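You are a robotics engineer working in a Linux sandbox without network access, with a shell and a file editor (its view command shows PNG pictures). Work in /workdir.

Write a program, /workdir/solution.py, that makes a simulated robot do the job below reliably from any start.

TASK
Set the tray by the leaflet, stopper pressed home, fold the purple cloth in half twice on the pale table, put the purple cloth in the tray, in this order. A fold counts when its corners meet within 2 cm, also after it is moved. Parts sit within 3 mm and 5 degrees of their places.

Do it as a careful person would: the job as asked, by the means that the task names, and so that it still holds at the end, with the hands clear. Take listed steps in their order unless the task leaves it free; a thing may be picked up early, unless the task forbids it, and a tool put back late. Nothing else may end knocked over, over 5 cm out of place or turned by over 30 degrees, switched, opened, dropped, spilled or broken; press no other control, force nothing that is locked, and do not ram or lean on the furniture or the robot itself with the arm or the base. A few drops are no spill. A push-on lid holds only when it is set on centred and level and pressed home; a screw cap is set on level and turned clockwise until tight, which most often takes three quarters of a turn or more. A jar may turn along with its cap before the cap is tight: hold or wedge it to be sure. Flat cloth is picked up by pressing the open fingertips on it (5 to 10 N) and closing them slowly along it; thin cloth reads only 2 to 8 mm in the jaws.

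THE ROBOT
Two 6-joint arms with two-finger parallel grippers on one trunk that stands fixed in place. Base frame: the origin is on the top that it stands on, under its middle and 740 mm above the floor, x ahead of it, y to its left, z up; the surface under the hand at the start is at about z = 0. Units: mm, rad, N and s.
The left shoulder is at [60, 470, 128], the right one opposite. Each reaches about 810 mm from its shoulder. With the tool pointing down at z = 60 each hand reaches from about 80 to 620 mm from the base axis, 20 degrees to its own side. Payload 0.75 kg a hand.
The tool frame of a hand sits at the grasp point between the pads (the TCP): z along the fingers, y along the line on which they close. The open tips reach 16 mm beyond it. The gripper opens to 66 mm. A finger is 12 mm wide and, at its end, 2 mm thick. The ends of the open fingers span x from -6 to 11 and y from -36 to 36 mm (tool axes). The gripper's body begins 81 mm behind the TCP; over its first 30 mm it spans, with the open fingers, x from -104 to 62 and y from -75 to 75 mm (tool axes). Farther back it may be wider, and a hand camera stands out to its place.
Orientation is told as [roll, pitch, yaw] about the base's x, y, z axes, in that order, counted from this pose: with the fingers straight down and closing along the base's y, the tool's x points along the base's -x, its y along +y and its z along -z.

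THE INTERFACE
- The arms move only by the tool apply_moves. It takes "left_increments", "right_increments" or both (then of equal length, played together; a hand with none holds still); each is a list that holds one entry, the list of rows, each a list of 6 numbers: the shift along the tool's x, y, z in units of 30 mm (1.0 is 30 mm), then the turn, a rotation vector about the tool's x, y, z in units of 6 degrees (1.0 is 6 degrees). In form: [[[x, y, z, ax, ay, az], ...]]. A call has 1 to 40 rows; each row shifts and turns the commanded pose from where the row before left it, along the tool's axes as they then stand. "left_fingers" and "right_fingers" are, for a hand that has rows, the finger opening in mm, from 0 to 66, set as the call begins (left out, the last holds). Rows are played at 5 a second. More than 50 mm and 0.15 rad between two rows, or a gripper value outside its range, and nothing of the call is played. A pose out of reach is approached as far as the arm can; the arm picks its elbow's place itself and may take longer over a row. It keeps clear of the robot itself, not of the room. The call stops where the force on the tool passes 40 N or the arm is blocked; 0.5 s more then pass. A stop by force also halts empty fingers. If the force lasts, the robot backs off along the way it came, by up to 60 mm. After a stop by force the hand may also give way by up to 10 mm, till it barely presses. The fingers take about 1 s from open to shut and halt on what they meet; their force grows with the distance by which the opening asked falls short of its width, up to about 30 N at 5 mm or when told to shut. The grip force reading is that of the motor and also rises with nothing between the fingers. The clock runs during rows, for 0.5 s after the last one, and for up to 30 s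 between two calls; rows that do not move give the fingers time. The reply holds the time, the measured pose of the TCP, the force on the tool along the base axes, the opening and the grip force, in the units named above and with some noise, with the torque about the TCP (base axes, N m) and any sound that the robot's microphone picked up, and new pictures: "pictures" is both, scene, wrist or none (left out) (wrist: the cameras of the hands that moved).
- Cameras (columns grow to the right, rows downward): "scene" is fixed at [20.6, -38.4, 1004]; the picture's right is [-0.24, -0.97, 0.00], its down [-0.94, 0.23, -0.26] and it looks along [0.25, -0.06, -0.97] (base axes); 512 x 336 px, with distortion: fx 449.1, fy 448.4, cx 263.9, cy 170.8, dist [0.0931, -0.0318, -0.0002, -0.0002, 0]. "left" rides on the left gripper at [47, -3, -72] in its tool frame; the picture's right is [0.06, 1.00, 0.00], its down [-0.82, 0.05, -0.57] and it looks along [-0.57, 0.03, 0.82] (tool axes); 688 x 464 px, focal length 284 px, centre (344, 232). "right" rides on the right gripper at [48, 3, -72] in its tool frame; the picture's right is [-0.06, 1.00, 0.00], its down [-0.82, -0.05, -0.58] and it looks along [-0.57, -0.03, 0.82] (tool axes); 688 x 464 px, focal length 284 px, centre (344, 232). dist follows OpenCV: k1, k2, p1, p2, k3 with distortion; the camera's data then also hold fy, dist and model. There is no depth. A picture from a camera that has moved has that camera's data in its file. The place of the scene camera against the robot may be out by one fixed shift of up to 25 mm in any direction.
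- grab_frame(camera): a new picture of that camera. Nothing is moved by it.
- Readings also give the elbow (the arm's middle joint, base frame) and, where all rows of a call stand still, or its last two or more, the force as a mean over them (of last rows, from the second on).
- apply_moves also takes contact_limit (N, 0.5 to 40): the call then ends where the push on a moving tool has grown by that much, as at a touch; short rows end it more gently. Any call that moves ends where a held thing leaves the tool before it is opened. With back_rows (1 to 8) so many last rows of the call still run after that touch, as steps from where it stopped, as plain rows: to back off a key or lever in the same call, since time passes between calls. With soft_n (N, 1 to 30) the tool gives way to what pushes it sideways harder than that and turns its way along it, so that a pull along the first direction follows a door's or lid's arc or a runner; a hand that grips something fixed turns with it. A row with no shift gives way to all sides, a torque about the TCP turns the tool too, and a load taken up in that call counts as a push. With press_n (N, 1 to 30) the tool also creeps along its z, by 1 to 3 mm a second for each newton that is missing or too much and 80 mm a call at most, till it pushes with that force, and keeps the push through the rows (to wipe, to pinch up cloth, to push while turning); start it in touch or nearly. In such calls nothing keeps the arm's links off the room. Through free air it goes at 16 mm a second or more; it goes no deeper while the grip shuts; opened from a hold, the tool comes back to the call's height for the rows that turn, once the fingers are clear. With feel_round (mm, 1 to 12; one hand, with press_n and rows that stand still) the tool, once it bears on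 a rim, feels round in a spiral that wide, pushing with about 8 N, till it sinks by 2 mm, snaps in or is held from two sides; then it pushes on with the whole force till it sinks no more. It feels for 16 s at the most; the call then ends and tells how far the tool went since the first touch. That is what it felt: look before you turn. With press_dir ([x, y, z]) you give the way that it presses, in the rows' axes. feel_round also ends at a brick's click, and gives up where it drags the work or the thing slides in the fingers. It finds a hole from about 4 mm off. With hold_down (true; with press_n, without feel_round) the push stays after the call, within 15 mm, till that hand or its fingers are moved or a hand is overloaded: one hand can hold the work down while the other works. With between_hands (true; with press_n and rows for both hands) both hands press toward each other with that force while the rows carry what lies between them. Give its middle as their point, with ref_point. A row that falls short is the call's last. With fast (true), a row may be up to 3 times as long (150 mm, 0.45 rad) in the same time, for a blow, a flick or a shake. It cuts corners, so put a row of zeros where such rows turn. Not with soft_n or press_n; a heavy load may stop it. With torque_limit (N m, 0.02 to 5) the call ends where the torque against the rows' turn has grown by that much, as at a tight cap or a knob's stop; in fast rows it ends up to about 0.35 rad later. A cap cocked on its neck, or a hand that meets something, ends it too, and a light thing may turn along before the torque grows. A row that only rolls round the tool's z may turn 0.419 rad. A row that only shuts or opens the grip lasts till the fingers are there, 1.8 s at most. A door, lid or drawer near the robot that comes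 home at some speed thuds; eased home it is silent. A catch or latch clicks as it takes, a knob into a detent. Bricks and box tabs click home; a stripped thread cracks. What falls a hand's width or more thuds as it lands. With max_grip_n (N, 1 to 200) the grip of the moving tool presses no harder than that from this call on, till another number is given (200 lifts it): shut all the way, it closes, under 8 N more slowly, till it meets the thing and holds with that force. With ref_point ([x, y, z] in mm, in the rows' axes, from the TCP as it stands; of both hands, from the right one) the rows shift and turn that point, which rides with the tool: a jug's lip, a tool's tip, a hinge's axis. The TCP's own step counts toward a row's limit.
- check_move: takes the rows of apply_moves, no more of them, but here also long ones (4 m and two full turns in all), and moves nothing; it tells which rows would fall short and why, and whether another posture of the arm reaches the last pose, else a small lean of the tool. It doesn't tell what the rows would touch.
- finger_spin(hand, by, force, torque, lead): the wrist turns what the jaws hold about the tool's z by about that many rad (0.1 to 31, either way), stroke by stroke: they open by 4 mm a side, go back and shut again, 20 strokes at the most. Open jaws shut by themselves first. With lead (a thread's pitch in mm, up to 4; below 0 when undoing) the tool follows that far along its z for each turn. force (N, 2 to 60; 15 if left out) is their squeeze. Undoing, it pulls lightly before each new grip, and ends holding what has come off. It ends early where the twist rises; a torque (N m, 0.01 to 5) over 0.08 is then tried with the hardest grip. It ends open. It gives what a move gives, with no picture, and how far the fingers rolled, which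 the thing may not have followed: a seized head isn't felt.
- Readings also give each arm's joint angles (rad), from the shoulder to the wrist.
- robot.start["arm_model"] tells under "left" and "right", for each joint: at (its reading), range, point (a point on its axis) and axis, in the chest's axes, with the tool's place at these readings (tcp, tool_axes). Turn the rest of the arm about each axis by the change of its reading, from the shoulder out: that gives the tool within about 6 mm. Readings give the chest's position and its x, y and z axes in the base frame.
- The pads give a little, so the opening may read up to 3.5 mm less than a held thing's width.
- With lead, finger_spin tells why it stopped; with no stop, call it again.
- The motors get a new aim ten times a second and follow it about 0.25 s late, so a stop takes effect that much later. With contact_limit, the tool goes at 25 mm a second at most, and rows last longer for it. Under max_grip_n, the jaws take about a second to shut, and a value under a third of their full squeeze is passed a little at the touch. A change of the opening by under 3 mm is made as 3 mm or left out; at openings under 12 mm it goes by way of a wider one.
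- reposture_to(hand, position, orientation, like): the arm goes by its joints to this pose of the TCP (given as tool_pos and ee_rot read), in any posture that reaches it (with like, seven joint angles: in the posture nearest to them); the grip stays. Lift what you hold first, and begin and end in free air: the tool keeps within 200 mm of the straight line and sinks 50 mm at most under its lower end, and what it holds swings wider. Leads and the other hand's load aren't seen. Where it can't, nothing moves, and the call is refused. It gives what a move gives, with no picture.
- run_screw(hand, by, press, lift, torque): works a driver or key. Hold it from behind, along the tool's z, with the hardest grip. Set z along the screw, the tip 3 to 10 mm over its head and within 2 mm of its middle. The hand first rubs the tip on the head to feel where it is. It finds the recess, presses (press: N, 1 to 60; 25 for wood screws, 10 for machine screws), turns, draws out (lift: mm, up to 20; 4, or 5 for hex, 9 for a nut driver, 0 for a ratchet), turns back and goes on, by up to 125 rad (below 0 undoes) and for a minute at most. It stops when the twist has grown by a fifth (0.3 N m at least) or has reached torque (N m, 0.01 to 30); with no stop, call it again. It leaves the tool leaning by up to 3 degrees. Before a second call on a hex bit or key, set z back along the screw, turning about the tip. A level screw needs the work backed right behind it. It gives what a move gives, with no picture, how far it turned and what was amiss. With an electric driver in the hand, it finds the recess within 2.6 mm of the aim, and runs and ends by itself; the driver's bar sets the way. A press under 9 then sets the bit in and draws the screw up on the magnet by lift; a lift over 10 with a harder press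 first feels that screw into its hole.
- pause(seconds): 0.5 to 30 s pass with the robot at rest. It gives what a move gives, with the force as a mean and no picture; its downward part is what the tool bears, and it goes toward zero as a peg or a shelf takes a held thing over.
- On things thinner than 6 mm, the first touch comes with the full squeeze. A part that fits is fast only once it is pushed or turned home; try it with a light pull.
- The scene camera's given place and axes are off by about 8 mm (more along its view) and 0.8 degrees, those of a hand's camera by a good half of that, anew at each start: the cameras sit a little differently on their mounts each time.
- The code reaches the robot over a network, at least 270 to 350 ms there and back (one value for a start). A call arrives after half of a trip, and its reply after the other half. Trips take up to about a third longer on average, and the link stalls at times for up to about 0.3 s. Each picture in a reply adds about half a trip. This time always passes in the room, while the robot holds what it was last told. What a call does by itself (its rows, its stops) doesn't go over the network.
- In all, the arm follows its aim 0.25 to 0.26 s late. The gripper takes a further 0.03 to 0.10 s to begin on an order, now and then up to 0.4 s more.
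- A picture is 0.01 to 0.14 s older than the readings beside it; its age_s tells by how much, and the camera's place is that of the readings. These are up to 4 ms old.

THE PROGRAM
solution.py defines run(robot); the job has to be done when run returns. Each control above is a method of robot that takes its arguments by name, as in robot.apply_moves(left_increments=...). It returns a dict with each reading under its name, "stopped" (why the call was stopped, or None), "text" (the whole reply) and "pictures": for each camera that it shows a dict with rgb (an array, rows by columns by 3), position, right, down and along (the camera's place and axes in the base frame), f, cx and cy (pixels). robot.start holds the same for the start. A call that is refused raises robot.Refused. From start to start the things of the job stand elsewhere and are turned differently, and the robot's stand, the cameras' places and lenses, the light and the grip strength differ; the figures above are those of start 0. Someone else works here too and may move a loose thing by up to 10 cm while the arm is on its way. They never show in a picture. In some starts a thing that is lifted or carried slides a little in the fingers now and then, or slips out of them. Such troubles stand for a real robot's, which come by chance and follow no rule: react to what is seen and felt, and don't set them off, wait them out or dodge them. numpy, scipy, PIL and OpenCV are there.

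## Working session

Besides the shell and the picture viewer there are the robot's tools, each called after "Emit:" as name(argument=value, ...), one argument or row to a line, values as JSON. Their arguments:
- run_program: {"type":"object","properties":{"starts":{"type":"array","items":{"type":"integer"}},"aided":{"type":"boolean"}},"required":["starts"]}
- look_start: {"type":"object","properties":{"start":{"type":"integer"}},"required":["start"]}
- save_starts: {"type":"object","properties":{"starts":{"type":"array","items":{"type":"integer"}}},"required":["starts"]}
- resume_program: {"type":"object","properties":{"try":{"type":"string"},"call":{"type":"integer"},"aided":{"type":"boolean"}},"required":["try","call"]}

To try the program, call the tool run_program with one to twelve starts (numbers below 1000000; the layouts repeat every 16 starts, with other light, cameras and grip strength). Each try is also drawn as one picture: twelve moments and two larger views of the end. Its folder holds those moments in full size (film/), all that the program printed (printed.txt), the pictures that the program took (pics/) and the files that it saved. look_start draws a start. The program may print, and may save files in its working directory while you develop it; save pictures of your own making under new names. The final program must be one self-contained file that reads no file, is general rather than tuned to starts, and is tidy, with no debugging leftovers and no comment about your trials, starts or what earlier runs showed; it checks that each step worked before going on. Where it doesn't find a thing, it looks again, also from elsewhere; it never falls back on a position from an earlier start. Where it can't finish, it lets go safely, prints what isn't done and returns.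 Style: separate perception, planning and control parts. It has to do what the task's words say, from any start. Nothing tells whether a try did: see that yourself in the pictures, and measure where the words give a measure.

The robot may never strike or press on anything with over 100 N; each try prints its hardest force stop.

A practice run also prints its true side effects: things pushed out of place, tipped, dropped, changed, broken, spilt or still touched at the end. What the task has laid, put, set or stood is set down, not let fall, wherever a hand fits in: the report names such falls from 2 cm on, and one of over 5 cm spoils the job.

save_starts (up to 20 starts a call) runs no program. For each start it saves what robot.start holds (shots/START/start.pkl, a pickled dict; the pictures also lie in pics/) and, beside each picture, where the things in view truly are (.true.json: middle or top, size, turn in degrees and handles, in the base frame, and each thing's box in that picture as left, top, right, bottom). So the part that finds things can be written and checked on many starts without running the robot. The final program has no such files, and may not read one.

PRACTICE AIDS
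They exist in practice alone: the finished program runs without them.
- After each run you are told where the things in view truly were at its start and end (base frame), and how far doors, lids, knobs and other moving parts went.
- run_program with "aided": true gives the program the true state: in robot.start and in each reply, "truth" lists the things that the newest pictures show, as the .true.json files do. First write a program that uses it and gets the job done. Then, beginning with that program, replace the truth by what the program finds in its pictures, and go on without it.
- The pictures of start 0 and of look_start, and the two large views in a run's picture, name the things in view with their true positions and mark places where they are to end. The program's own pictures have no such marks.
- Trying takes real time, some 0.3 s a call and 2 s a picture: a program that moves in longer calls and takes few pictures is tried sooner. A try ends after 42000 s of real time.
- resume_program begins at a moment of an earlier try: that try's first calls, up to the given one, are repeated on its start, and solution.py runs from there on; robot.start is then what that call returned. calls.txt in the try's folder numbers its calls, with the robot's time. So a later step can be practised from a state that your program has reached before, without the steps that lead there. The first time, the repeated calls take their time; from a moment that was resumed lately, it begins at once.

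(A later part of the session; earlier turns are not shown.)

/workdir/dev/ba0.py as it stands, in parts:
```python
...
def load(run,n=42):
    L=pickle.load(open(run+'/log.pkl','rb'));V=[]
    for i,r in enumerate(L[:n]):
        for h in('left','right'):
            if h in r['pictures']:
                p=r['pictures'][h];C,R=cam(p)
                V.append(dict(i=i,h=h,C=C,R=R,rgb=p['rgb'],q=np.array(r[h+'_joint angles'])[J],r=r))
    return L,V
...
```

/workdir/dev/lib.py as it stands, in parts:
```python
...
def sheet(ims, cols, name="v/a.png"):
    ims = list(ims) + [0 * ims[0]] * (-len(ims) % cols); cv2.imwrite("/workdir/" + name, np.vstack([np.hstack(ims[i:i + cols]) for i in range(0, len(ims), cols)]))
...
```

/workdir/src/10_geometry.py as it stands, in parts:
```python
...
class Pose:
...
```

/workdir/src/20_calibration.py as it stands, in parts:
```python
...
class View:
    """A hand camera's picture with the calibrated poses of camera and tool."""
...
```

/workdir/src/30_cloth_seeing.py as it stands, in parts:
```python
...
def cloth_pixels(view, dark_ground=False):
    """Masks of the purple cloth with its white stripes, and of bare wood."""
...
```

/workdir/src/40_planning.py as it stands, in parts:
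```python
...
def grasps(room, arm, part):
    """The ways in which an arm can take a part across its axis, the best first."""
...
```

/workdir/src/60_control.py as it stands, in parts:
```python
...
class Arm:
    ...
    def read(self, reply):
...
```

View /workdir/v/a.png

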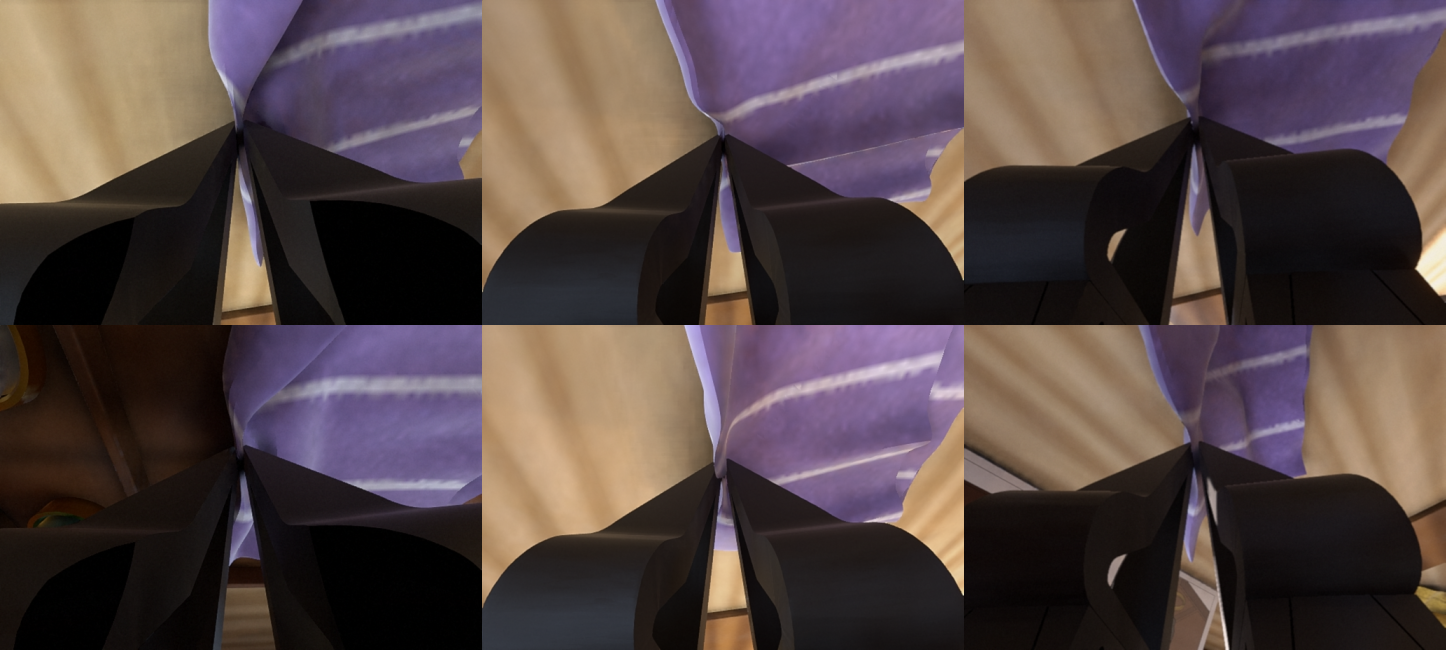

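```bash
cd /workdir && head -42 runs/059_start69/log.txt | cut -c1-190; grep -B6 -A3 "stop\]" runs/059_start72/log.txt | cut -c1-190; cat src/70_tray_work.py
```

```text
9 t=28 cal True Leaflet(foot=np.float64(526.0), slant=np.float64(0.010000000000000231)) 348 [0.8 2.6]
9 t=28 found flask [235 308 16.7] tilt 91 sup 0.75 | err [1.4 -0.5 -1.3] 90
9 t=28 found stopper [307 185 20.1] tilt 1 sup 0.72 | err [0.6 -0.2 -0.9] 0
9 t=28 found bowl [447 -67 18.5] tilt 0 sup 0.67 | err [0.0 -2.3 -2.5] 0
9 t=28 plan flask (left -1.86 36 False -1.74 [0.0 0.0 -1.0] [130 -100 17.7] 1.57)
13 t=70 seen left flask [235 308 18.0] tilt 91 sup 0.77 | err [1.0 -0.7 -0.0] 90 last 0.748
17 t=76 take failed [-2.9 2.6 -2.7] 56
23 t=87 check flask [235 309 17.8] tilt 90 sup 0.76 | err [0.9 -0.3 -0.2] 90 [-131 832 -26.2]
23 t=87 plan flask (left -1.87 36 False -1.73 [0.0 0.0 -1.0] [130 -100 17.7] 1.57)
26 t=106 seen left flask [235 308 17.8] tilt 90 sup 0.77 | err [1.1 -0.5 -0.2] 90 last 0.75
33 t=117 gripped [-0.9 0.1 -0.8] 34.6 33.5
34 t=119 held [-1.1 0.3 4.0] [-0.3 -0.0 5.7] 0.755
36 t=129 held [0.0 -0.2 0.1] [0.1 0.0 -0.6] 0.75
41 t=136 lowered [-0.3 -0.3 -1.9] [-2.5 13.0 0.4] 34.4
47 t=148 check flask [129 -100 17.9] tilt 90 sup 0.78 | err [-0.8 0.7 -0.1] 90 [-237 423 -26.1]
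47 t=148 plan flask (right -2.84 36 False 0.857 [0.4 0.5 -0.7] [130 -40 36] 0)
51 t=171 seen right flask [131 -101 17.8] tilt 90 sup 0.55 | err [5.8 -62 0.8] 91 last 0
61 t=210 found flask [125 -39 16.5] tilt 92 sup 0.69 | err [-0.0 -0.3 -0.5] 91
61 t=210 found stopper [306 185 20.1] tilt 1 sup 0.72 | err [0.4 -0.4 -0.9] 0
61 t=210 found bowl [447 -67 19.1] tilt 1 sup 0.67 | err [0.4 -2.3 -1.9] 0
61 t=210 plan flask (right -1.68 36 False 0.708 [-0.1 -0.1 -1.0] [130 -100 17.7] 1.57)
65 t=245 seen right flask [126 -39 17.7] tilt 90 sup 0.77 | err [0.9 0.2 0.7] 91 last 0.761
72 t=256 gripped [1.2 0.6 1.3] 34 33
73 t=258 held [0.1 -0.7 3.7] [-0.5 -0.0 2.4] 0.71
75 t=261 held [0.1 -0.1 -0.3] [0.3 0.0 -1.2] 0.701
78 t=265 lowered [-0.2 0.2 -2.0] [0.1 -3.5 8.3] 34
84 t=276 check flask [130 -100 18.0] tilt 90 sup 0.77 | err [0.2 0.5 1.0] 91 [-236 422 -26.0]
84 t=276 plan flask (right -2.84 36 False 0.868 [0.4 0.5 -0.7] [130 -40 36] 0)
87 t=291 seen right flask [131 -100 17.9] tilt 91 sup 0.74 | err [1.1 0.8 0.9] 91 last 0.752
94 t=302 gripped [0.0 -0.1 -0.4] 34 32.4
95 t=304 held [0.7 -0.7 0.5] [-0.1 0.0 -0.1] 0.678
98 t=316 held [-0.1 -0.1 0.5] [-0.0 0.0 -0.0] 0.66
102 t=322 lowered [-0.1 0.8 -2.3] [1.4 1.3 4.7] 34
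108 t=334 check flask [130 -39 36] tilt 0 sup 0.73 | err [-0.1 0.3 0.0] 0 [-236 484 -8.0]
108 t=334 plan flask (right -0.642 36 False 1.31 [0.0 0.0 -1.0] [366 -523 44] 0)
110 t=343 seen right flask [130 -38 36] tilt 0 sup 0.76 | err [0.3 0.8 0.0] 0 last 0.771
116 t=353 gripped [0.3 0.0 -0.6] 34.6 33.1
117 t=354 held [0.4 -0.4 2.3] [-0.4 -0.0 0.0] 0.694
120 t=365 seat small ring [366 -524 11.5] tilt 0 sup 0.72 [-0.1 -1.1 -1.5]
121 t=367 held [0.7 0.0 -0.8] [0.6 0.0 -0.0] 0.68
131 t=381 lowered [0.4 -0.7 0.2] [-11.5 1.8 35] 34.8
137 t=392 check flask [372 -526 36] tilt 0 sup 0.40 | err [22.0 -5.6 -3.0] 69 [5.9 -1.5 -6.5]
161 t=438 held [0.6 -0.1 -0.3] [-1.4 0.0 0.0] 0.632
168 t=447 lowered [1.0 0.2 1.2] [-1.8 -1.8 12.0] 23.1
169 t=449   [snd] heard: snap
174 t=458 check stopper [380 -488 83] tilt 0 sup 0.75 | err [4.7 -1.5 2.0] 0 [0.2 0.4 1.3]
174 t=458 plan bowl (left -0.43 57.5 False -1.05 [-0.1 0.2 -1.0] [150 40 21.0] 0)
178 t=468 seen left bowl [178 246 21.3] tilt 0 sup 0.63 | err [1.8 0.6 0.3] 0 last 0.621
182 t=474   [stop] stopped in row 2 (left hand): the force on the tool passed its limit at 55 N (the readings are from after the stop); the commanded pose is now the measured one ()
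182 t=474 SETBACK a move was cut short: stopped in row 2 (left hand): the force on the tool passed its limit at 55 N (the readings are from after the stop); the commanded pose is now the mea
193 t=509 found bowl [142 191 18.8] tilt 2 sup 0.59 | err [1.8 2.0 -2.2] 0
193 t=509 plan bowl (right -1.59 57.5 False 1.57 [0.0 0.4 -0.9] [284 -475 29.0] 0)
# =============================================================================
# Control: setting the tray
# =============================================================================

SURE = 0.42         # support from which a fit is believed


class TrayWork:
    """Puts flask, stopper and bowl in their places, as the leaflet shows them."""

    def __init__(self, crew, views):
        self.crew, self.rig, self.arms, self.room = crew, crew.rig, crew.arms, crew.room
        self.placed = set()         # the parts that a close look has shown in their seats
        self.misses = []            # the places where a close look did not show the part
        self.handled = {}           # where a hand has last had each part
        self.stopper_tight = False
        self.cloth_moves = 0
        self.note_parts(views)

    # ---- finding -------------------------------------------------------------

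    def note_part(self, views, shape):
        """Records where the views show a part; if they do not show it, it is forgotten."""
        ghosts = [place for place in self.misses if self.missed(place) > 1]
        part = find_part(views, shape, self.room, ghosts, self.handled.get(shape))
        if SEATS[shape] in RINGS or SEATS[shape] in self.placed:
            at_home = refit_upright(nearest_views(views, self.home(shape).centre), self.home(shape), 6)
            if at_home.support > max(SURE, part.support - 0.12 if part else 0):
                part = at_home
        self.room.parts.pop(shape, None)
        if part and part.support > 0.2:
            self.room.parts[shape] = part
        say("found", show(part))  #D

    def note_parts(self, views):
        for shape in SEATS:
            if shape in self.placed:
                self.room.parts[shape] = self.home(shape)
            else:
                self.note_part(views, shape)

    def look_again(self):
        """Surveys the table, and from more places if that does not show every part well."""
        for thorough in (False, True):
            self.note_parts(self.crew.survey(thorough))
            if all(shape in self.placed or shape in self.room.parts and self.room.parts[shape].support > 0.5
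                   for shape in SEATS):
                return

    def missed(self, place):
        return sum(dist(place, miss) < 25 for miss in self.misses)

    def home(self, shape):
        seat = self.room.parts[SEATS[shape]]
        foot = seat.top - 10 * UP if shape is STOPPER else seat.foot
        return Part(shape, foot + shape.height / 2 * UP)

    def is_seated(self, part):
        """Whether a part is seen upright in its seat."""
        if part.support < SURE or SEATS[part.shape] not in self.room.parts:
            return False
        off = part.centre - self.home(part.shape).centre
        aside, above, tilt = (5.0, 9.0, 0.25) if part.shape is STOPPER else (8.0, 6.0, 0.08)
        return np.hypot(*off[:2]) < aside and off[2] < above and part.tilt < tilt

    def note_close(self, part):
        """Records a part as a close look shows it."""
        self.room.parts[part.shape] = part
        self.placed.discard(part.shape)
        if self.is_seated(part):
            self.placed.add(part.shape)

    # ---- taking and putting --------------------------------------------------

    def holds(self, hand, grasp):
        return abs(self.arms[hand].opening + 1.5 - grasp.width) < 4.5

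    def keep_holding(self, hand, grasp):
        if not self.holds(hand, grasp):
            raise Setback("a part has slipped out of the fingers")

    def take(self, hand, part, grasp):
        """Grips and lifts a part. Returns it in tool axes, or None after noting where it is now."""
        arm, shape = self.arms[hand], part.shape
        self.crew.park(OTHER[hand])
        views = self.crew.inspect(hand, grasp.pose, opening=FULL_OPEN)
        seen = refit(views, part)
        if seen.support < 0.62:
            other = fit_any_way(views, shape, part.centre[:2], self.room.level(part.centre[:2]))
            seen = other if other.support > seen.support + 0.04 else seen
        say("seen", hand, show(seen), "last", refit(views[-1:], seen, 2).support)  #D
        if min(seen.support, refit(views[-1:], seen, 2).support) < SURE:
            self.misses.append(part.centre)
            self.look_again()
            return None
        self.note_close(seen)
        if angle_between(seen.axis, part.axis) > 0.2 or shape in self.placed:
            return None
        pose = holding_pose(part.moved(grasp.pose.inverse()), seen, grasp.pose.R)
        near = backed_off(pose, min(shape.height / 2 + 18, 45))
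        self.rig.move({hand: near}, fingers={hand: grasp.opening}, rest=2)
        self.rig.settle({hand: near}, 1.0, 3)
        self.rig.move({hand: pose}, step=8)
        self.rig.settle({hand: pose}, 0.9, 2)
        if dist(arm.pose.p, pose.p) < 4:
            held = seen.moved(arm.pose.inverse())
            self.rig.fingers({hand: min(grasp.width + 4, grasp.opening)}, rows=1)
            self.rig.fingers({hand: 0})
            say("gripped", arm.pose.p - pose.p, arm.opening, arm.grip)  #D
            if self.holds(hand, grasp):
                self.rig.move({hand: arm.pose.shifted(25 * UP)}, step=10, pictures="wrist")
            if self.holds(hand, grasp):
                return self.see_held(hand, Part(shape, held.centre * (1, 0, 1),
                                                unit(held.axis * (1, 0, 1))))
        say("take failed", arm.pose.p - pose.p, arm.opening)  #D
        self.let_go(hand, grasp)
        self.check(hand, shape)
        return None

    def see_held(self, hand, held):
        """How a part sits in the fingers by now, from the picture of the last move."""
        seen = held_part(self.rig.picture(hand), held)
        keep(self.rig.picture(hand), "held"); say("held", seen.centre - held.centre, np.degrees(seen.axis - held.axis), seen.support)  #D
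        return seen if seen.support > 0.3 else held

    def let_go(self, hand, grasp):
        arm = self.arms[hand]
        self.rig.fingers({hand: min(arm.opening + 8, grasp.opening)}, rows=2)
        self.rig.fingers({hand: grasp.opening}, rows=1)
        self.rig.move({hand: backed_off(arm.pose, 55)}, step=15)

    def lower(self, hand, held, grasp, target, exactly):
        """Sets a held part down from just above a target until it bears.

        Returns the part in tool axes and how far above the target it has stopped.
        """
        arm = self.arms[hand]
        for _ in range(3):
            self.keep_holding(hand, grasp)
            self.rig.move({hand: holding_pose(held, target, arm.pose.R).shifted(15 * UP)},
                          step=15, pictures="wrist")
            self.keep_holding(hand, grasp)
            before, held = held, self.see_held(hand, held)
            if dist(before.foot, held.foot) < 3:
                break
        pose = holding_pose(held, target, arm.pose.R)
        for height, tolerance in ((13, 0.6), (6, 1.5))[not exactly:]:
            self.rig.move({hand: pose.shifted(height * UP)}, step=4)
            self.rig.settle({hand: pose.shifted(height * UP)}, tolerance)
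        height = self.crew.press_down(hand, pose, 1.8)
        say("lowered", arm.pose.p - pose.p, arm.force, arm.opening)  #D
        return held, height

    def put_home(self, hand, held, grasp):
        """Tries to set a held part into its seat. Returns the part in tool axes, and the outcome."""
        arm, shape, kind = self.arms[hand], held.shape, SEATS[held.shape]
        for _ in range(3):
            pose = placement(self.room, arm, held, self.home(shape), grasp.opening)[0]
            if pose is None or angle_between(pose.R[:, 2], -UP) > 0.7:
                break
            seat = refit_upright(self.crew.inspect(hand, pose, held=held), self.room.parts[kind], 14)
            say("seat", show(seat), seat.centre - self.room.parts[kind].centre)  #D
            self.keep_holding(hand, grasp)
            if seat.support < 0.56:
                self.placed.discard(kind)
                break
            self.room.parts[kind] = seat
            held, height = self.lower(hand, held, grasp, self.home(shape), True)
            if height < (7 if shape is STOPPER else 4) or self.snapped():
                return held, True
            self.rig.move({hand: arm.pose.shifted(15 * UP)}, step=8)
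        return held, False

    def put_down(self, hand, held, grasp, targets):
        """Sets a held part on the table at the first target that the arm can reach."""
        arm = self.arms[hand]
        for target in targets:
            pose = placement(self.room, arm, held, target, grasp.opening)[0]
            if pose:
                self.crew.travel(hand, pose.shifted(25 * UP), held)
                return self.lower(hand, held, grasp, target, False)[0]
        raise Setback(f"there is no room to put the {held.shape.name} down")

    def check(self, hand, shape):
        """Looks at a part from where the hand has drawn back to, and from one side."""
        arm = self.arms[hand]
        self.rig.fingers({hand: FULL_OPEN}, rows=2, pictures="wrist")
        views = [self.rig.picture(hand)]
        keep(views[0], "check")  #D
        stands = [Pose(arm.pose.apply((-20, aside, -15)), arm.pose.R) for aside in (50, -50)]
        views += [self.crew.look(hand, stand) for stand in stands if arm.margin(stand) > 0.05][:2]
        seen = refit(views, self.room.parts[shape])
        say("check", show(seen), seen.centre - self.home(shape).centre)  #D
        self.note_close(seen)
        if seen.support < SURE:
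            self.look_again()

    def snapped(self):
        """Whether the stopper has been heard to snap in since it was last taken."""
        self.stopper_tight |= any("snap" in sound for sound in self.rig.sounds)
        return self.stopper_tight

    # ---- the steps -----------------------------------------------------------

    def move_part(self, part, move):
        hand, grasp, shape = move.hand, move.grasp, part.shape
        homeward = dist(move.target.centre, self.home(shape).centre) < 1
        held = self.take(hand, part, grasp)
        if not held:
            return
        if shape is STOPPER:
            self.rig.sounds, self.stopper_tight = [], False
        held, seated = self.put_home(hand, held, grasp) if homeward else (held, False)
        if not seated:
            spots = relay_spots(self.room, self.arms, shape)
            held = self.put_down(hand, held, grasp, [move.target] * (not homeward)
                                 + [Part.resting(shape, spot, 0) for spot in spots])
        self.room.parts[shape] = held.moved(self.arms[hand].pose)
        self.let_go(hand, grasp)
        if homeward and not seated:
            self.look_again()
        else:
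            self.check(hand, shape)

    def press_stopper(self):
        """Presses the stopper with the shut finger tips, and feels whether it is home."""
        arm, top = self.arms["right"], self.room.parts[STOPPER].top
        pose = tips_at(top, hand_axes(arm.bearing(top)))
        self.crew.travel("right", pose.shifted(25 * UP), opening=8)
        self.rig.settle({"right": pose.shifted(8 * UP)})
        self.crew.press_down("right", pose, 1.5)
        self.rig.press("right", 26)
        proud = arm.tips[2] - self.home(STOPPER).top[2]
        self.stopper_tight = self.snapped() or proud < 3.2
        say("pressed", arm.pose.p - pose.p, arm.force, proud, self.stopper_tight)  #D
        self.rig.move({"right": pose.shifted(55 * UP)}, step=10)
        self.check("right", STOPPER)

    def next_part(self):
        """The first part in the leaflet's order that is not yet in its place, or None."""
        return next((shape for shape in SEATS if shape not in self.placed
                     or shape is STOPPER and not self.snapped()), None)

    def under_cloth(self, part, move):
        """Whether the cloth hides a part, lies on it or is in the way of the fingers."""
        if not part:
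            return True
        rim = part.centre[:2] + (part.shape.radius + 10) * along(np.linspace(0, 2 * np.pi, 16))
        around = np.mean(self.room.cloth.distance(at_level(rim, 3)) < 2)
        return around > 0.4 or around > 0 and (not move or move.grasp.in_cloth or move.merit < -2
                                               or part.support < 0.55 or self.missed(part.centre))

    def advance(self, shape, move_cloth):
        """Does the next thing that a part needs."""
        if shape in self.placed:
            return self.press_stopper()
        part = self.room.parts.get(shape)
        move = part and plan_move(self.room, self.arms, part, self.home(shape))
        say("plan", shape.name, move and (move.hand, move.merit, move.grasp.width, move.grasp.in_cloth, move.grasp.pose.yaw, move.grasp.pose.R[:, 2], move.target.centre, move.target.tilt))  #D
        if self.under_cloth(part, move) and self.cloth_moves < 4:
            self.cloth_moves, self.misses = self.cloth_moves + 1, []
            move_cloth(part)
            self.look_again()
        elif move:
            try:
                self.move_part(part, move)
            finally:
                self.handled[shape] = self.arms[move.hand].tips[:2]
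        else:
            self.misses += [part.centre] if part and part.support < 0.5 else []
            raise Setback(f"the {shape.name} cannot be " + ("taken" if part else "found"))

    def set_tray(self, move_cloth):
        """Works through the leaflet. `move_cloth` takes the cloth off a part."""
        if any(shape not in self.room.parts or self.room.parts[shape].support < 0.3 for shape in SEATS):
            self.look_again()
        for _ in range(30):
            shape = self.next_part()
            if shape is None:
                return
            try:
                self.advance(shape, move_cloth)
            except Setback:
                say("SETBACK", sys.exc_info()[1])  #D
                self.crew.put_everything_down()
                self.look_again()
        raise Unfinished(f"the {shape.name} is not in its place")

    def confirm(self):
        """Whether a close look shows all three parts in their seats. Others are struck off."""
        middle = (self.room.parts[SMALL_RING].centre + self.room.parts[LARGE_RING].centre)[:2] / 2
        yaw, arm = self.room.tray.yaw, self.arms["right"]
        stands = [leaning(self.room, arm, at(middle - 75 * along(yaw + swerve), 150), hand_axes(yaw + swerve))
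                  for swerve in (0.6, 0.0, -0.6)]
        views = [self.crew.look("right", stand, opening=FULL_OPEN) for stand in stands]
        for shape in SEATS:
            seen = refit_upright(views, self.home(shape), 8)
            say("confirm", show(seen), seen.centre - self.home(shape).centre)  #D
            if seen.support < SURE:
                self.placed.discard(shape)
        return self.next_part() is None
```

```bash
cd /workdir && sed -n 43,62p runs/059_start69/log.txt | grep -v "found [sb]" | cut -c1-170; python3 - <<'E'
exec(open('/workdir/dev/lib.py').read())
E=pickle.load(open('runs/059_start69/views.pkl','rb'))
es=[e for e in E if 362<e['clock']<393]
for e in es: t=e['truth']['teal flask']; print(e['name'],e['clock'],e['tool'][0],t['centre'],t['tilt'],e['truth']['compress tray']['centre'],e['truth']['compress tray']['yaw'])
ims=[cv2.resize(cv2.imread(f"runs/059_start69/{e['name']}.png"),None,fx=.55,fy=.55,interpolation=cv2.INTER_AREA) for e in es][-6:]
E=pickle.load(open('runs/059_start72/views.pkl','rb'))
es=[e for e in E if 460<e['clock']<490]
for e in es: t=e['truth']['dipping bowl']; print(e['name'],e['clock'],e['tool'][0],t['centre'],t['tilt'])
sheet(ims,3)
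E
sed -n 110,270p src/40_planning.py
```

```text
147 t=424 found flask [349 -524 33] tilt 75 sup 0.76 | err [-0.8 -3.6 -5.9] 69
147 t=424 plan flask (right -3.36 21 False -0.0926 [0.3 -0.0 -1.0] [130 -40 36] 0)
151 t=448 seen right flask [348 -521 37] tilt 69 sup 0.76 | err [-1.8 -1.0 -1.9] 69 last 0.75
158 t=459 gripped [0.3 0.5 1.2] 20 33.2
159 t=461 held [-1.7 -0.3 1.7] [0.5 -0.0 0.9] 0.699
161 t=470 held [0.1 0.1 -0.3] [-0.1 -0.0 -0.2] 0.677
164 t=475 lowered [-0.6 -0.1 -2.1] [-4.8 -9.9 6.6] 19.8
170 t=489 check flask [129 -40 36] tilt 0 sup 0.72 | err [0.0 -0.0 0.0] 0 [-237 484 -8.0]
170 t=489 plan flask (right -0.644 36 False 1.31 [0.0 0.0 -1.0] [366 -524 44] 0)
172 t=499 seen right flask [130 -40 36] tilt 0 sup 0.77 | err [0.7 0.3 0.0] 0 last 0.767
179 t=510 gripped [0.6 -1.2 -0.8] 33.6 33.2
180 t=512 held [3.7 -1.9 4.5] [11.6 -0.0 1.2] 0.463
183 t=522 seat small ring [368 -524 10.0] tilt 0 sup 0.62 [2.1 -0.9 -3.0]
184 t=525 held [-5.0 -1.0 1.6] [1.0 0.0 0.2] 0.466
185 t=526 held [2.2 -3.0 2.4] [-1.2 -0.0 -0.3] 0.538
186 t=528 held [-2.5 -0.8 2.5] [-1.0 0.0 -0.2] 0.508
191 t=534   [stop] stopped in row 2 (right hand): the force on the tool passed its limit at 40 N (the readings are from after the stop); the commanded pose is now the mea
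191 t=534 SETBACK a move was cut short: stopped in row 2 (right hand): the force on the tool passed its limit at 40 N (the readings are from after the stop); the commande
d074_look_right 363.0 [ 376.2 -571.1  125.7] [376.0, -569.0, 121.0] 0 [355.0, -409.0, 11.0] -110.0
d075_look_right 365.1 [ 368.2 -524.7  111.8] [367.0, -523.0, 107.0] 1 [355.0, -409.0, 11.0] -110.0
d076_held_right 367.3 [ 369.6 -523.6   65.6] [369.0, -522.0, 61.0] 1 [355.0, -409.0, 11.0] -110.0
d077_check_right 386.5 [ 367.6 -524.8   73.9] [350.0, -520.0, 39.0] 69 [355.0, -409.0, 11.0] -110.0
d078_look_right 389.1 [ 400.6 -481.1   90.4] [350.0, -520.0, 39.0] 69 [355.0, -409.0, 11.0] -110.0
d079_look_right 391.7 [ 373.6 -580.3   83.9] [350.0, -520.0, 39.0] 69 [355.0, -409.0, 11.0] -110.0
d097_look_left 463.7 [232.8 235.  115.4] [176.0, 245.0, 21.0] 0
d098_look_left 465.9 [155.4 189.9 112.6] [176.0, 245.0, 21.0] 0
d099_look_left 468.0 [183.2 232.8 102. ] [176.0, 245.0, 21.0] 0
d100_survey_left 482.2 [342.1 139.8 190.8] [140.0, 189.0, 21.0] 0
d101_survey_right 482.2 [ 342.3 -199.6  187.3] [140.0, 189.0, 21.0] 0
d102_survey_left 485.0 [239.4 119.5 247. ] [140.0, 189.0, 21.0] 0
d103_survey_right 485.0 [ 240.2 -179.1  249.4] [140.0, 189.0, 21.0] 0
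d104_survey_left 488.3 [170.6 159.6 242.5] [140.0, 189.0, 21.0] 0
d105_survey_right 488.3 [ 170.3 -219.2  240.7] [140.0, 189.0, 21.0] 0
    A stopper that stands free on its plug tips over unless the pads cover all of its cap.
    """
    if part.shape is STOPPER and part.tilt > 2.4:
        return [(14, 3.5, 0.0)]
    if part.shape is STOPPER:
        return [(16.5, 8.5 if part.tilt < 0.3 and part.foot[2] < 5 else 3.5, 0.0)]
    return {FLASK: [(33, 8, 0.0), (66, 5, 1.0)], BOWL: [(37, 10, 0.0), (34, 2, 1.0)]}[part.shape]


def grasps(room, arm, part):
    """The ways in which an arm can take a part across its axis, the best first."""
    if abs(part.axis[2]) > 0.7:
        closings = unit(np.cross(at_level(along(np.radians(np.arange(0, 360, 15))), 0), part.axis))
        leans = (0, -0.2, 0.2, -0.4, 0.4, 0.6) if part.axis[2] > 0 else (0, -0.85, -0.78, 0.78, 0.85)
        upright = part.axis * np.sign(part.axis[2])
    else:
        closings = unit(np.cross(UP, part.axis)) * [[1], [-1]]
        leans, upright = np.arange(-0.9, 0.91, 0.15), UP
    found = []
    for (height, depth, penalty), y, lean in itertools.product(holds_on(part), closings, leans):
        z = turn(lean * y) @ -upright
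        pose = tips_at(part.point(height) + depth * z, np.c_[np.cross(y, z), y, z])
        grasp = Grasp(pose, 2 * float(part.shape.radius_at(height)), 0.0, False)
        merit = pose_merit(room, arm, pose, grasp.opening, [part.shape])
        if merit is not None:
            gap = room.cloth.distance(pose.apply(finger_points(grasp.opening))).min()
            nearness = ramp(gap, 15, 0) * (1 + max(65 - pose.p[2], 0) / 12)
            grasp.merit, grasp.in_cloth = merit - penalty - nearness, gap < 4
            found.append(grasp)
    return sorted(found, key=lambda grasp: -grasp.merit)


def holding_pose(held, target, axes):
    """The tool pose nearest to `axes` that brings a held part (in tool axes) to a target."""
    axes = swing(axes @ held.axis, target.axis) @ axes
    return Pose(target.foot - axes @ held.foot, axes)


def placement(room, arm, held, target, opening):
    """The best tool pose for setting a held part down at a target, and its merit."""
    best, best_merit, but = None, -np.inf, [held.shape, SEATS[held.shape]]
    first = holding_pose(held, target, TOOL_DOWN).R
    for spin in np.radians(np.arange(0, 360, 15)):
        pose = holding_pose(held, target, turn(spin * target.axis) @ first)
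        merit = pose_merit(room, arm, pose, opening, but) if abs(pose.R[2, 1]) < 0.3 else None
        if merit is not None and merit > best_merit and arm.margin(pose.shifted(90 * UP)) > 0.06:
            best, best_merit = pose, merit
    return best, best_merit


def relay_spots(room, arms, shape):
    """A few free places on the table that both arms reach, the best first."""
    spots, gaps = room.free_spots((130, 460), (-140, 101), [shape])
    far = np.max([np.linalg.norm(spots - arm.chain.shoulder[:2], axis=1) for arm in arms.values()], 0)
    chosen = []
    for k in np.argsort(0.7 * np.maximum(far - 520, 0) - np.minimum(gaps, 105)):
        if gaps[k] > shape.radius + 15 and all(dist(spots[k], other) > 55 for other in chosen):
            chosen.append(spots[k])
    return chosen[:3]


@dataclass
class Move:
    hand: str
    grasp: Grasp
    target: Part
    merit: float


def best_move(room, arms, part, targets, hands=HANDS, steepest=np.pi):
    """The best way to take a part and set it down at one of the targets, or None."""
    choices = [(hand, grasp) for hand in hands for grasp in grasps(room, arms[hand], part)
               if angle_between(grasp.pose.R[:, 2], -part.axis) < steepest]
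    choices.sort(key=lambda choice: -choice[1].merit)
    best = None
    for (hand, grasp), target in itertools.product(choices[:110], targets):
        if best and grasp.merit < best.merit + 0.3:
            break
        pose, merit = placement(room, arms[hand], part.moved(grasp.pose.inverse()), target,
                                grasp.opening)
        if pose and (not best or grasp.merit + merit > best.merit + 0.15):
            best = Move(hand, grasp, target, grasp.merit + merit)
    return best


def plan_move(room, arms, part, home):
    """The next move that brings a part nearer to its home, or None.

    Only the right arm reaches the tray. A part that it cannot take from above is first stood up
    between the arms; failing that, it is laid there in a way that lets it be stood up; failing
    that, it is only shifted to where there is room to lay it.
    """
    spots = relay_spots(room, arms, part.shape)
    standing = [Part.resting(part.shape, spot, 0) for spot in spots]
    direct = best_move(room, arms, part, [home], ["right"], 0.45)
    relay = best_move(room, arms, part, standing)
    if direct and (not relay or direct.grasp.merit > relay.grasp.merit - 1.0):
        return direct
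    if relay:
        return relay
    lying = [Part.resting(part.shape, spot, 0, at(along(angle), 0))
             for spot in spots for angle in np.radians([-130, -90, -50, 50, 90, 130])]
    sequels = [best_move(room, arms, target, standing[:1]) for target in lying]
    order = sorted((-sequel.merit, k) for k, sequel in enumerate(sequels) if sequel)

    def laying(source):
        return next(filter(None, (best_move(room, arms, source, [lying[k]]) for _, k in order)), None)

    shifted = (Part.resting(part.shape, spot, 0, part.axis) for spot in spots)
    return laying(part) or best_move(room, arms, part, list(filter(laying, shifted)))


def between(arm, a, b, share):
    """A pose on the straight line from a to b, and the angle between the two.

    The hand turns the way round that its wrist allows.
    """
    roll = 0.0
    qa, qb = arm.joints_for(a), arm.joints_for(b)
    if qa is not None and qb is not None:
        roll = (qb - qa)[5] * arm.chain.signs[5] - (qb - qa)[0] * arm.chain.signs[0]
    tilt = turn_vector(b.R @ turn(-roll * UP) @ a.R.T)
    pose = Pose(a.p + share * (b.p - a.p), turn(share * tilt) @ a.R @ turn(share * roll * UP))
    return pose, abs(roll) + np.linalg.norm(tilt)


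def raised(arm, pose, level):
    """The pose lifted to a level, and drawn toward the shoulder if the arm is too short for that."""
    inward = -at(along(arm.bearing(pose.p)), 0)
    lifted = [pose.shifted(max(level - pose.p[2], 0) * UP + pull * inward) for pull in range(0, 120, 15)]
    return next((pose for pose in lifted if arm.margin(pose) > 0.05), pose)


def sweep(arm, a, b):
    """Poses from a to b that lie on a straight line in the joint angles."""
    qa, qb = arm.joints_for(a) + arm.offsets, arm.joints_for(b) + arm.offsets
    count = int(max(dist(a.p, b.p) / 32, np.abs(qb - qa).sum() / 0.2, between(arm, a, b, 1)[1] / 0.11))
    return [arm.chain.forward(q) for q in np.linspace(qa, qb, count + 2)[1:]]


def route(room, arm, goal, points, but=()):
    """A path up, across and down to a goal: the lowest that keeps points of the tool clear."""
    if arm.margin(goal) < 0.02:
        raise Setback(f"the {arm.name} hand cannot reach {np.round(goal.p)}")
    start, best, best_gap = arm.pose, None, -np.inf
    for level in (0, 60, 90, 120, 150, 180, 210):
        above = raised(arm, start, level)
        across = [above] + sweep(arm, above, raised(arm, goal, level))
        swept = np.array([pose.apply(points) for pose in across])
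        soft = room.cloth.distance(swept) if room.cloth else swept[..., 2] - 45
        gap = min(room.clearance(swept, but).min(), swept[..., 2].min(), soft.min())
        if gap > best_gap + 1:
            best, best_gap = across, gap
        if gap > 15:
            break
    return best[dist(best[0].p, start.p) < 1:] + [goal] * (dist(best[-1].p, goal.p) > 1)
```

View /workdir/v/a.png

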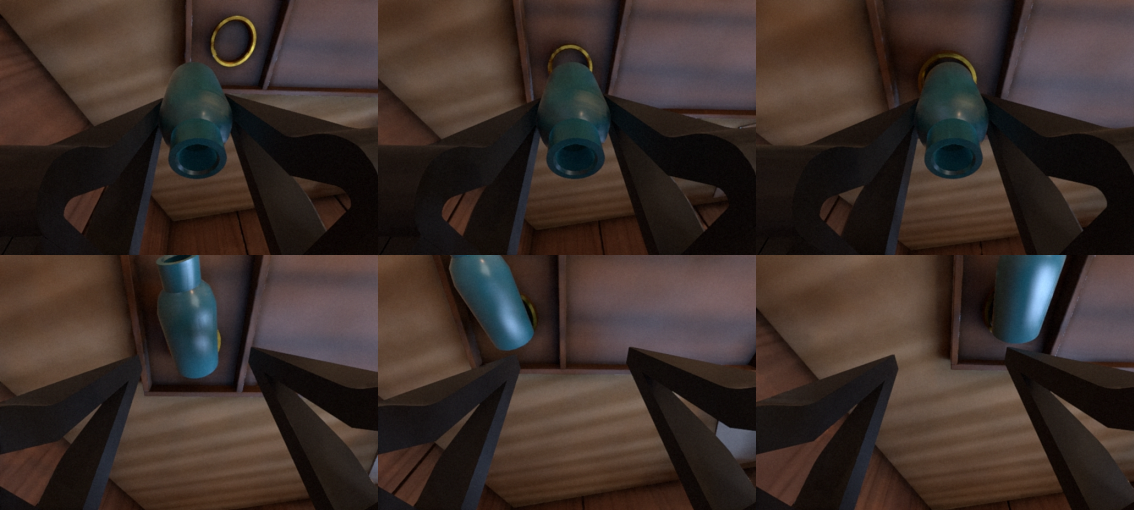

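```bash
cd /workdir && sed -n 63,72p runs/059_start69/log.txt | grep -v "found [sb]" | cut -c1-150; python3 - <<'E'
exec(open('/workdir/dev/lib.py').read())
E=pickle.load(open('runs/059_start69/views.pkl','rb'))
es=[e for e in E if 505<e['clock']<533 and 'held' in e['name']]+[e for e in E if 545<e['clock']<580 and e['hand']=='right' and e['tool'][0][1]<-370][:2]
for e in es: t=e['truth']['teal flask']; print(e['name'],e['clock'],e['tool'][0],t['centre'],t['tilt'],e['opening'])
ims=[cv2.resize(cv2.imread(f"runs/059_start69/{e['name']}.png"),None,fx=.55,fy=.55,interpolation=cv2.INTER_AREA) for e in es][-6:]
sheet(ims,3)
E
grep -n -A22 "^def held_part" src/25_parts_seeing.py; grep -n -A12 "^FLASK\|^def climb" src/*.py | cut -c1-170 | head -50
```

```text
192 t=536   [stop] stopped in row 3 (right hand): the held thing left the tool; the commanded pose is now the measured one ()
204 t=572 found flask [311 -525 24.8] tilt 90 sup 0.73 | err [-2.1 -0.4 -1.2] 91
204 t=572 plan flask None
204 t=572 SETBACK the flask cannot be taken
215 t=632 found flask [310 -526 23.4] tilt 87 sup 0.73 | err [-3.5 -1.3 -2.6] 91
215 t=632 plan flask None
d108_held_right 511.8 [131.4 -38.5  62.4] [131.0, -44.0, 38.0] 9 34.8
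d112_held_right 524.6 [ 380.5 -511.2   75.5] [369.0, -525.0, 55.0] 14 31.2
d113_held_right 526.2 [ 371.6 -516.9   72.1] [362.0, -529.0, 56.0] 0 31.6
d114_held_right 527.7 [ 371.  -516.9   72.6] [361.0, -530.0, 56.0] 1 31.6
d124_survey_right 558.1 [ 288.7 -380.5  232.2] [313.0, -525.0, 26.0] 91 65.6
d130_survey_right 568.4 [ 329.  -398.9  219.2] [313.0, -525.0, 26.0] 91 65.6
215:def held_part(view, guess):
216-    """A part in the fingers, in tool axes, from that hand's picture."""
217-    x, y, z = view.tool.R.T
218-    part = guess.moved(view.tool)
219-    freedom = np.array([[*x, 0, 0, 0], [*z, 0, 0, 0], [*y / 2, 0, 0, 0], [0, 0, 0, *y / 28]])
220-    part = fit_part([view], part, freedom, 4.0)
221-    return part.moved(view.tool.inverse())
222-
223-
224-def colour_spots(views, shape, room):
225-    """The places where the views agree on a patch of the shape's colour, and how well."""
226-    xs, ys = np.arange(*TABLE_AREA[:2], 5.0), np.arange(*TABLE_AREA[2:], 5.0)
227-    images = [shape.likeness(view) for view in views]
228-    best = np.zeros((len(xs), len(ys)))
229-    around = (shape.radius / 5 + shape.height / 11) * along(np.linspace(0, 2 * np.pi, 12, endpoint=False))
230-    for z in (0.6 * shape.radius, shape.height - 4, shape.height + 6):
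231-        points = at_level(lattice(xs, ys), z)
232-        votes = vote(views, images, points).reshape(best.shape)
233-        filled = ndimage.grey_closing(votes, 3)
234-        filled, votes = (cv2.GaussianBlur(image, (0, 0), shape.radius / 15) for image in (filled, votes))
235-        surround = np.max([ndimage.shift(votes, step, order=1, mode="nearest") for step in around], 0)
236-        best = np.maximum(best, (filled - surround) * room.may_hold(points).reshape(best.shape))
237-    peaks = np.argwhere((best == ndimage.maximum_filter(best, 7)) & (best > 0.02))
src/20_calibration.py:95:def climb(score, start, steps, rounds=5):
src/20_calibration.py-96-    """Pattern search for the maximum of a score that rates many rows of unknowns at once."""
src/20_calibration.py-97-    best, moves = np.array(start, float), lattice(*[[0, -1, 1] if s else [0] for s in steps]) * steps
src/20_calibration.py-98-    for _ in range(rounds):
src/20_calibration.py-99-        for _ in range(8):
src/20_calibration.py-100-            scores = score(best + moves)
src/20_calibration.py-101-            best = best + moves[np.argmax(scores)]
src/20_calibration.py-102-            if not np.argmax(scores):
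src/20_calibration.py-103-                break
src/20_calibration.py-104-        moves = moves / 2
src/20_calibration.py-105-    return best, float(scores.max())
src/20_calibration.py-106-
src/20_calibration.py-107-
--
src/25_parts_seeing.py:72:FLASK = Shape("flask", ((0, 17), (2, 18), (46, 18), (52, 16.5), (57, 13), (59, 10.5), (72, 10.5)),
src/25_parts_seeing.py-73-              ((0.5, 17.5), (72, 10.5), (72, 6.7)), tealness)
src/25_parts_seeing.py-74-STOPPER = Shape("stopper", ((0, 6), (10, 6.5), (10.1, 12.5), (20.5, 12.5), (22, 11.2)),
src/25_parts_seeing.py-75-                ((0, 6), (10.1, 12.5), (20.5, 12.5), (22, 11.2)), corkness, (np.pi / 2, 1.0))
src/25_parts_seeing.py-76-BOWL = Shape("bowl", ((0, 22), (7, 22), (12, 25.5), (22, 28), (42, 29)),
src/25_parts_seeing.py-77-             ((0, 22), (42, 29.1), (42, 26.3)), whiteness, (1.45,))
src/25_parts_seeing.py-78-SMALL_RING = Shape("small ring", ((0, 22.4), (10, 22.4)), ((10, 22.4), (10, 19.0)), brassness)
src/25_parts_seeing.py-79-LARGE_RING = Shape("large ring", ((0, 26.3), (7, 26.3)), ((7, 26.3), (7, 23.0)), brassness)
src/25_parts_seeing.py-80-RINGS = {SMALL_RING: (102, 55), LARGE_RING: (102, -42)}      # places in the tray's own axes
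src/25_parts_seeing.py-81-SEATS = {FLASK: SMALL_RING, STOPPER: FLASK, BOWL: LARGE_RING}
src/25_parts_seeing.py-82-
src/25_parts_seeing.py-83-
src/25_parts_seeing.py-84-@dataclass
```

View /workdir/v/a.png

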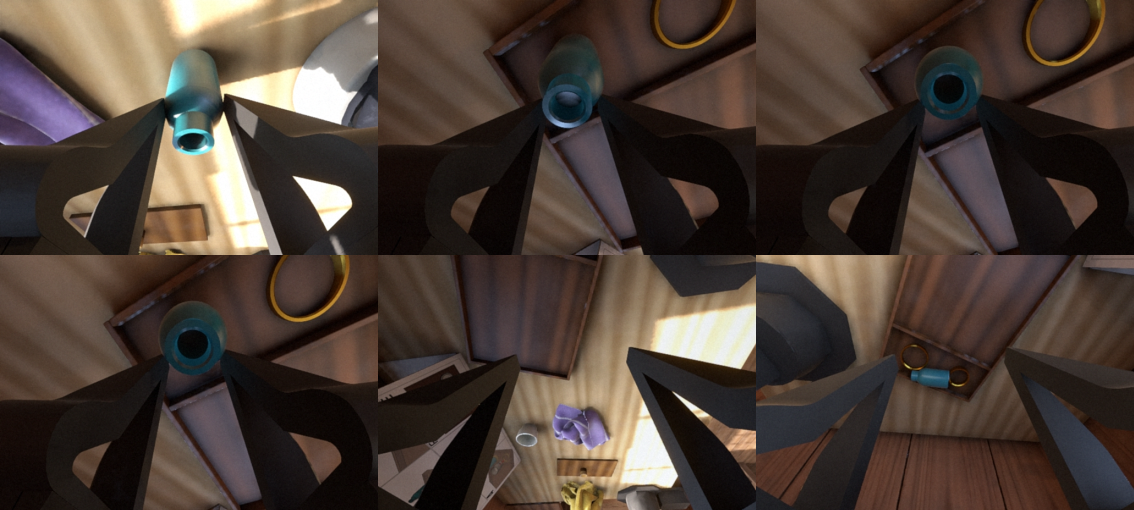

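```bash
cd /workdir
grep -n -A14 "def tints" src/*.py | cut -c1-160; grep -n -A26 "^class Slab" src/*.py | cut -d- -f3- | cut -c1-160; grep -n "^TRAY\|^BOARD" src/*.py; grep -n -A24 "^def fit_part" src/25*.py | cut -c1-160; python3 - <<'E'
exec(open('/workdir/dev/lib.py').read())
E=pickle.load(open('runs/059_start75/views.pkl','rb')); ims=[]
for n in (146,234,329,164,275):
    e=[e for e in E if e['name'].startswith(f'd{n:03d}')][0]
    v=View(e['hand'],cv2.imread(f"runs/059_start75/{e['name']}.png")[:,:,::-1].copy(),e['f'],e['centre'],Pose(*e['camera']),Pose(*e['tool']),e['q'],e['opening'],e['cast'])
    c,b=cloth_pixels(v); im=v.rgb[:,:,::-1].copy(); a=np.clip((im.astype(int)-215)*6.4,0,255).astype(np.uint8)
    im[c^ndimage.binary_erosion(c,iterations=2)]=(0,255,0); ims.append((im,a))
sheet([cv2.resize(p[k],None,fx=.45,fy=.45,interpolation=cv2.INTER_AREA) for k in (0,1) for p in ims],5)
E
```

```text
src/20_calibration.py:47:    def tints(self):
src/20_calibration.py-48-        """Log ratios of red and of blue to green, and the brightness, for each pixel."""
src/20_calibration.py-49-        smooth = cv2.GaussianBlur(self.rgb.astype(np.float32), (0, 0), 0.7) + 4
src/20_calibration.py-50-        red, green, blue = np.moveaxis(smooth, -1, 0)
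src/20_calibration.py-51-        return np.log(red / green) - self.cast[0], np.log(blue / green) - self.cast[1], smooth.max(-1)
src/20_calibration.py-52-
src/20_calibration.py-53-    @cached_property
src/20_calibration.py-54-    def edges(self):
src/20_calibration.py-55-        """For each pixel, the colour gradient's products xx, xy and yy."""
src/20_calibration.py-56-        image = cv2.GaussianBlur(np.log(self.rgb.astype(np.float32) + 25), (0, 0), 0.7)
src/20_calibration.py-57-        image = 2 * image - image.mean(-1, keepdims=True)
src/20_calibration.py-58-        dx, dy = cv2.Sobel(image, -1, 1, 0) / 8, cv2.Sobel(image, -1, 0, 1) / 8
src/20_calibration.py-59-        return np.dstack([(dx * dx).sum(-1), (dx * dy).sum(-1), (dy * dy).sum(-1)])
src/20_calibration.py-60-
src/20_calibration.py-61-    def value_at(self, image, points):
src/25_parts_seeing.py:282:class Slab:
    """A flat rectangular thing on the table."""
    size: tuple
    centre: np.ndarray
    yaw: float
    support: float = 0.0

    def point(self, u, v):
        return self.centre + u * along(self.yaw) + v * along(self.yaw + np.pi / 2)

    def local(self, points):
        return (points[..., :2] - self.centre) @ along(self.yaw + np.array([0, np.pi / 2])).T

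    def aside(self, points):
        """The distance of points from the slab, seen from above; negative within it."""
        beyond = np.abs(self.local(points)) - np.array(self.size[:2]) / 2
        return np.linalg.norm(np.maximum(beyond, 0), axis=-1) + np.minimum(beyond.max(-1), 0)

    def distance(self, points):
        aside, above = self.aside(points), points[..., 2] - self.size[2]
        return np.where((aside > 0) & (above > 0), np.hypot(aside, above), np.maximum(aside, above))


def find_slab(views, size, centre, reach, yaws):
    """A rectangle of dark wood on the pale table, near `centre`."""
    half = np.array(size[:2]) / 2
    normals = np.repeat([(1, 0), (-1, 0), (0, 1), (0, -1)], 8, axis=0)
src/25_parts_seeing.py:6:BOARD_TOP = TRAY_FLOOR = 8.0
165:def fit_part(views, part, freedom, reach=2.0):
166-    """Fits a part to the views' edges. It may move along the rows of `freedom` (shift, turn)."""
167-    for blur, step in ((1.5, reach / 2), (0.0, 0.4)):
168-        rate = edge_rater(views, part, blur)
169-        amounts, support = climb(lambda rows: rate(rows @ freedom), np.zeros(len(freedom)),
170-                                 [step] * len(freedom), 3)
171-        move = amounts @ freedom
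172-        part = Part(part.shape, part.centre + move[:3], turn(move[3:]) @ part.axis, support)
173-    return part
174-
175-
176-def free_moves(part):
177-    """All five ways in which a round part can move, each scaled to about 1 mm."""
178-    return np.vstack([np.eye(6)[:3], np.c_[np.zeros((2, 3)), part.frame.R[:, :2].T / 28]])
179-
180-
181-LEVEL_MOVES = np.eye(6)[:2]
182-
183-
184-def best_shift(views, part, reach):
185-    """The part, shifted sideways to where the edges fit it best."""
186-    steps = np.arange(-reach, reach + 0.1, 2.0)
187-    moves = np.pad(lattice(steps, steps), ((0, 0), (0, 4)))
188-    scores = edge_rater(views, part, 1.0 if reach > 8 else 0.0)(moves)
189-    return Part(part.shape, part.centre + moves[np.argmax(scores), :3], part.axis, scores.max())
```

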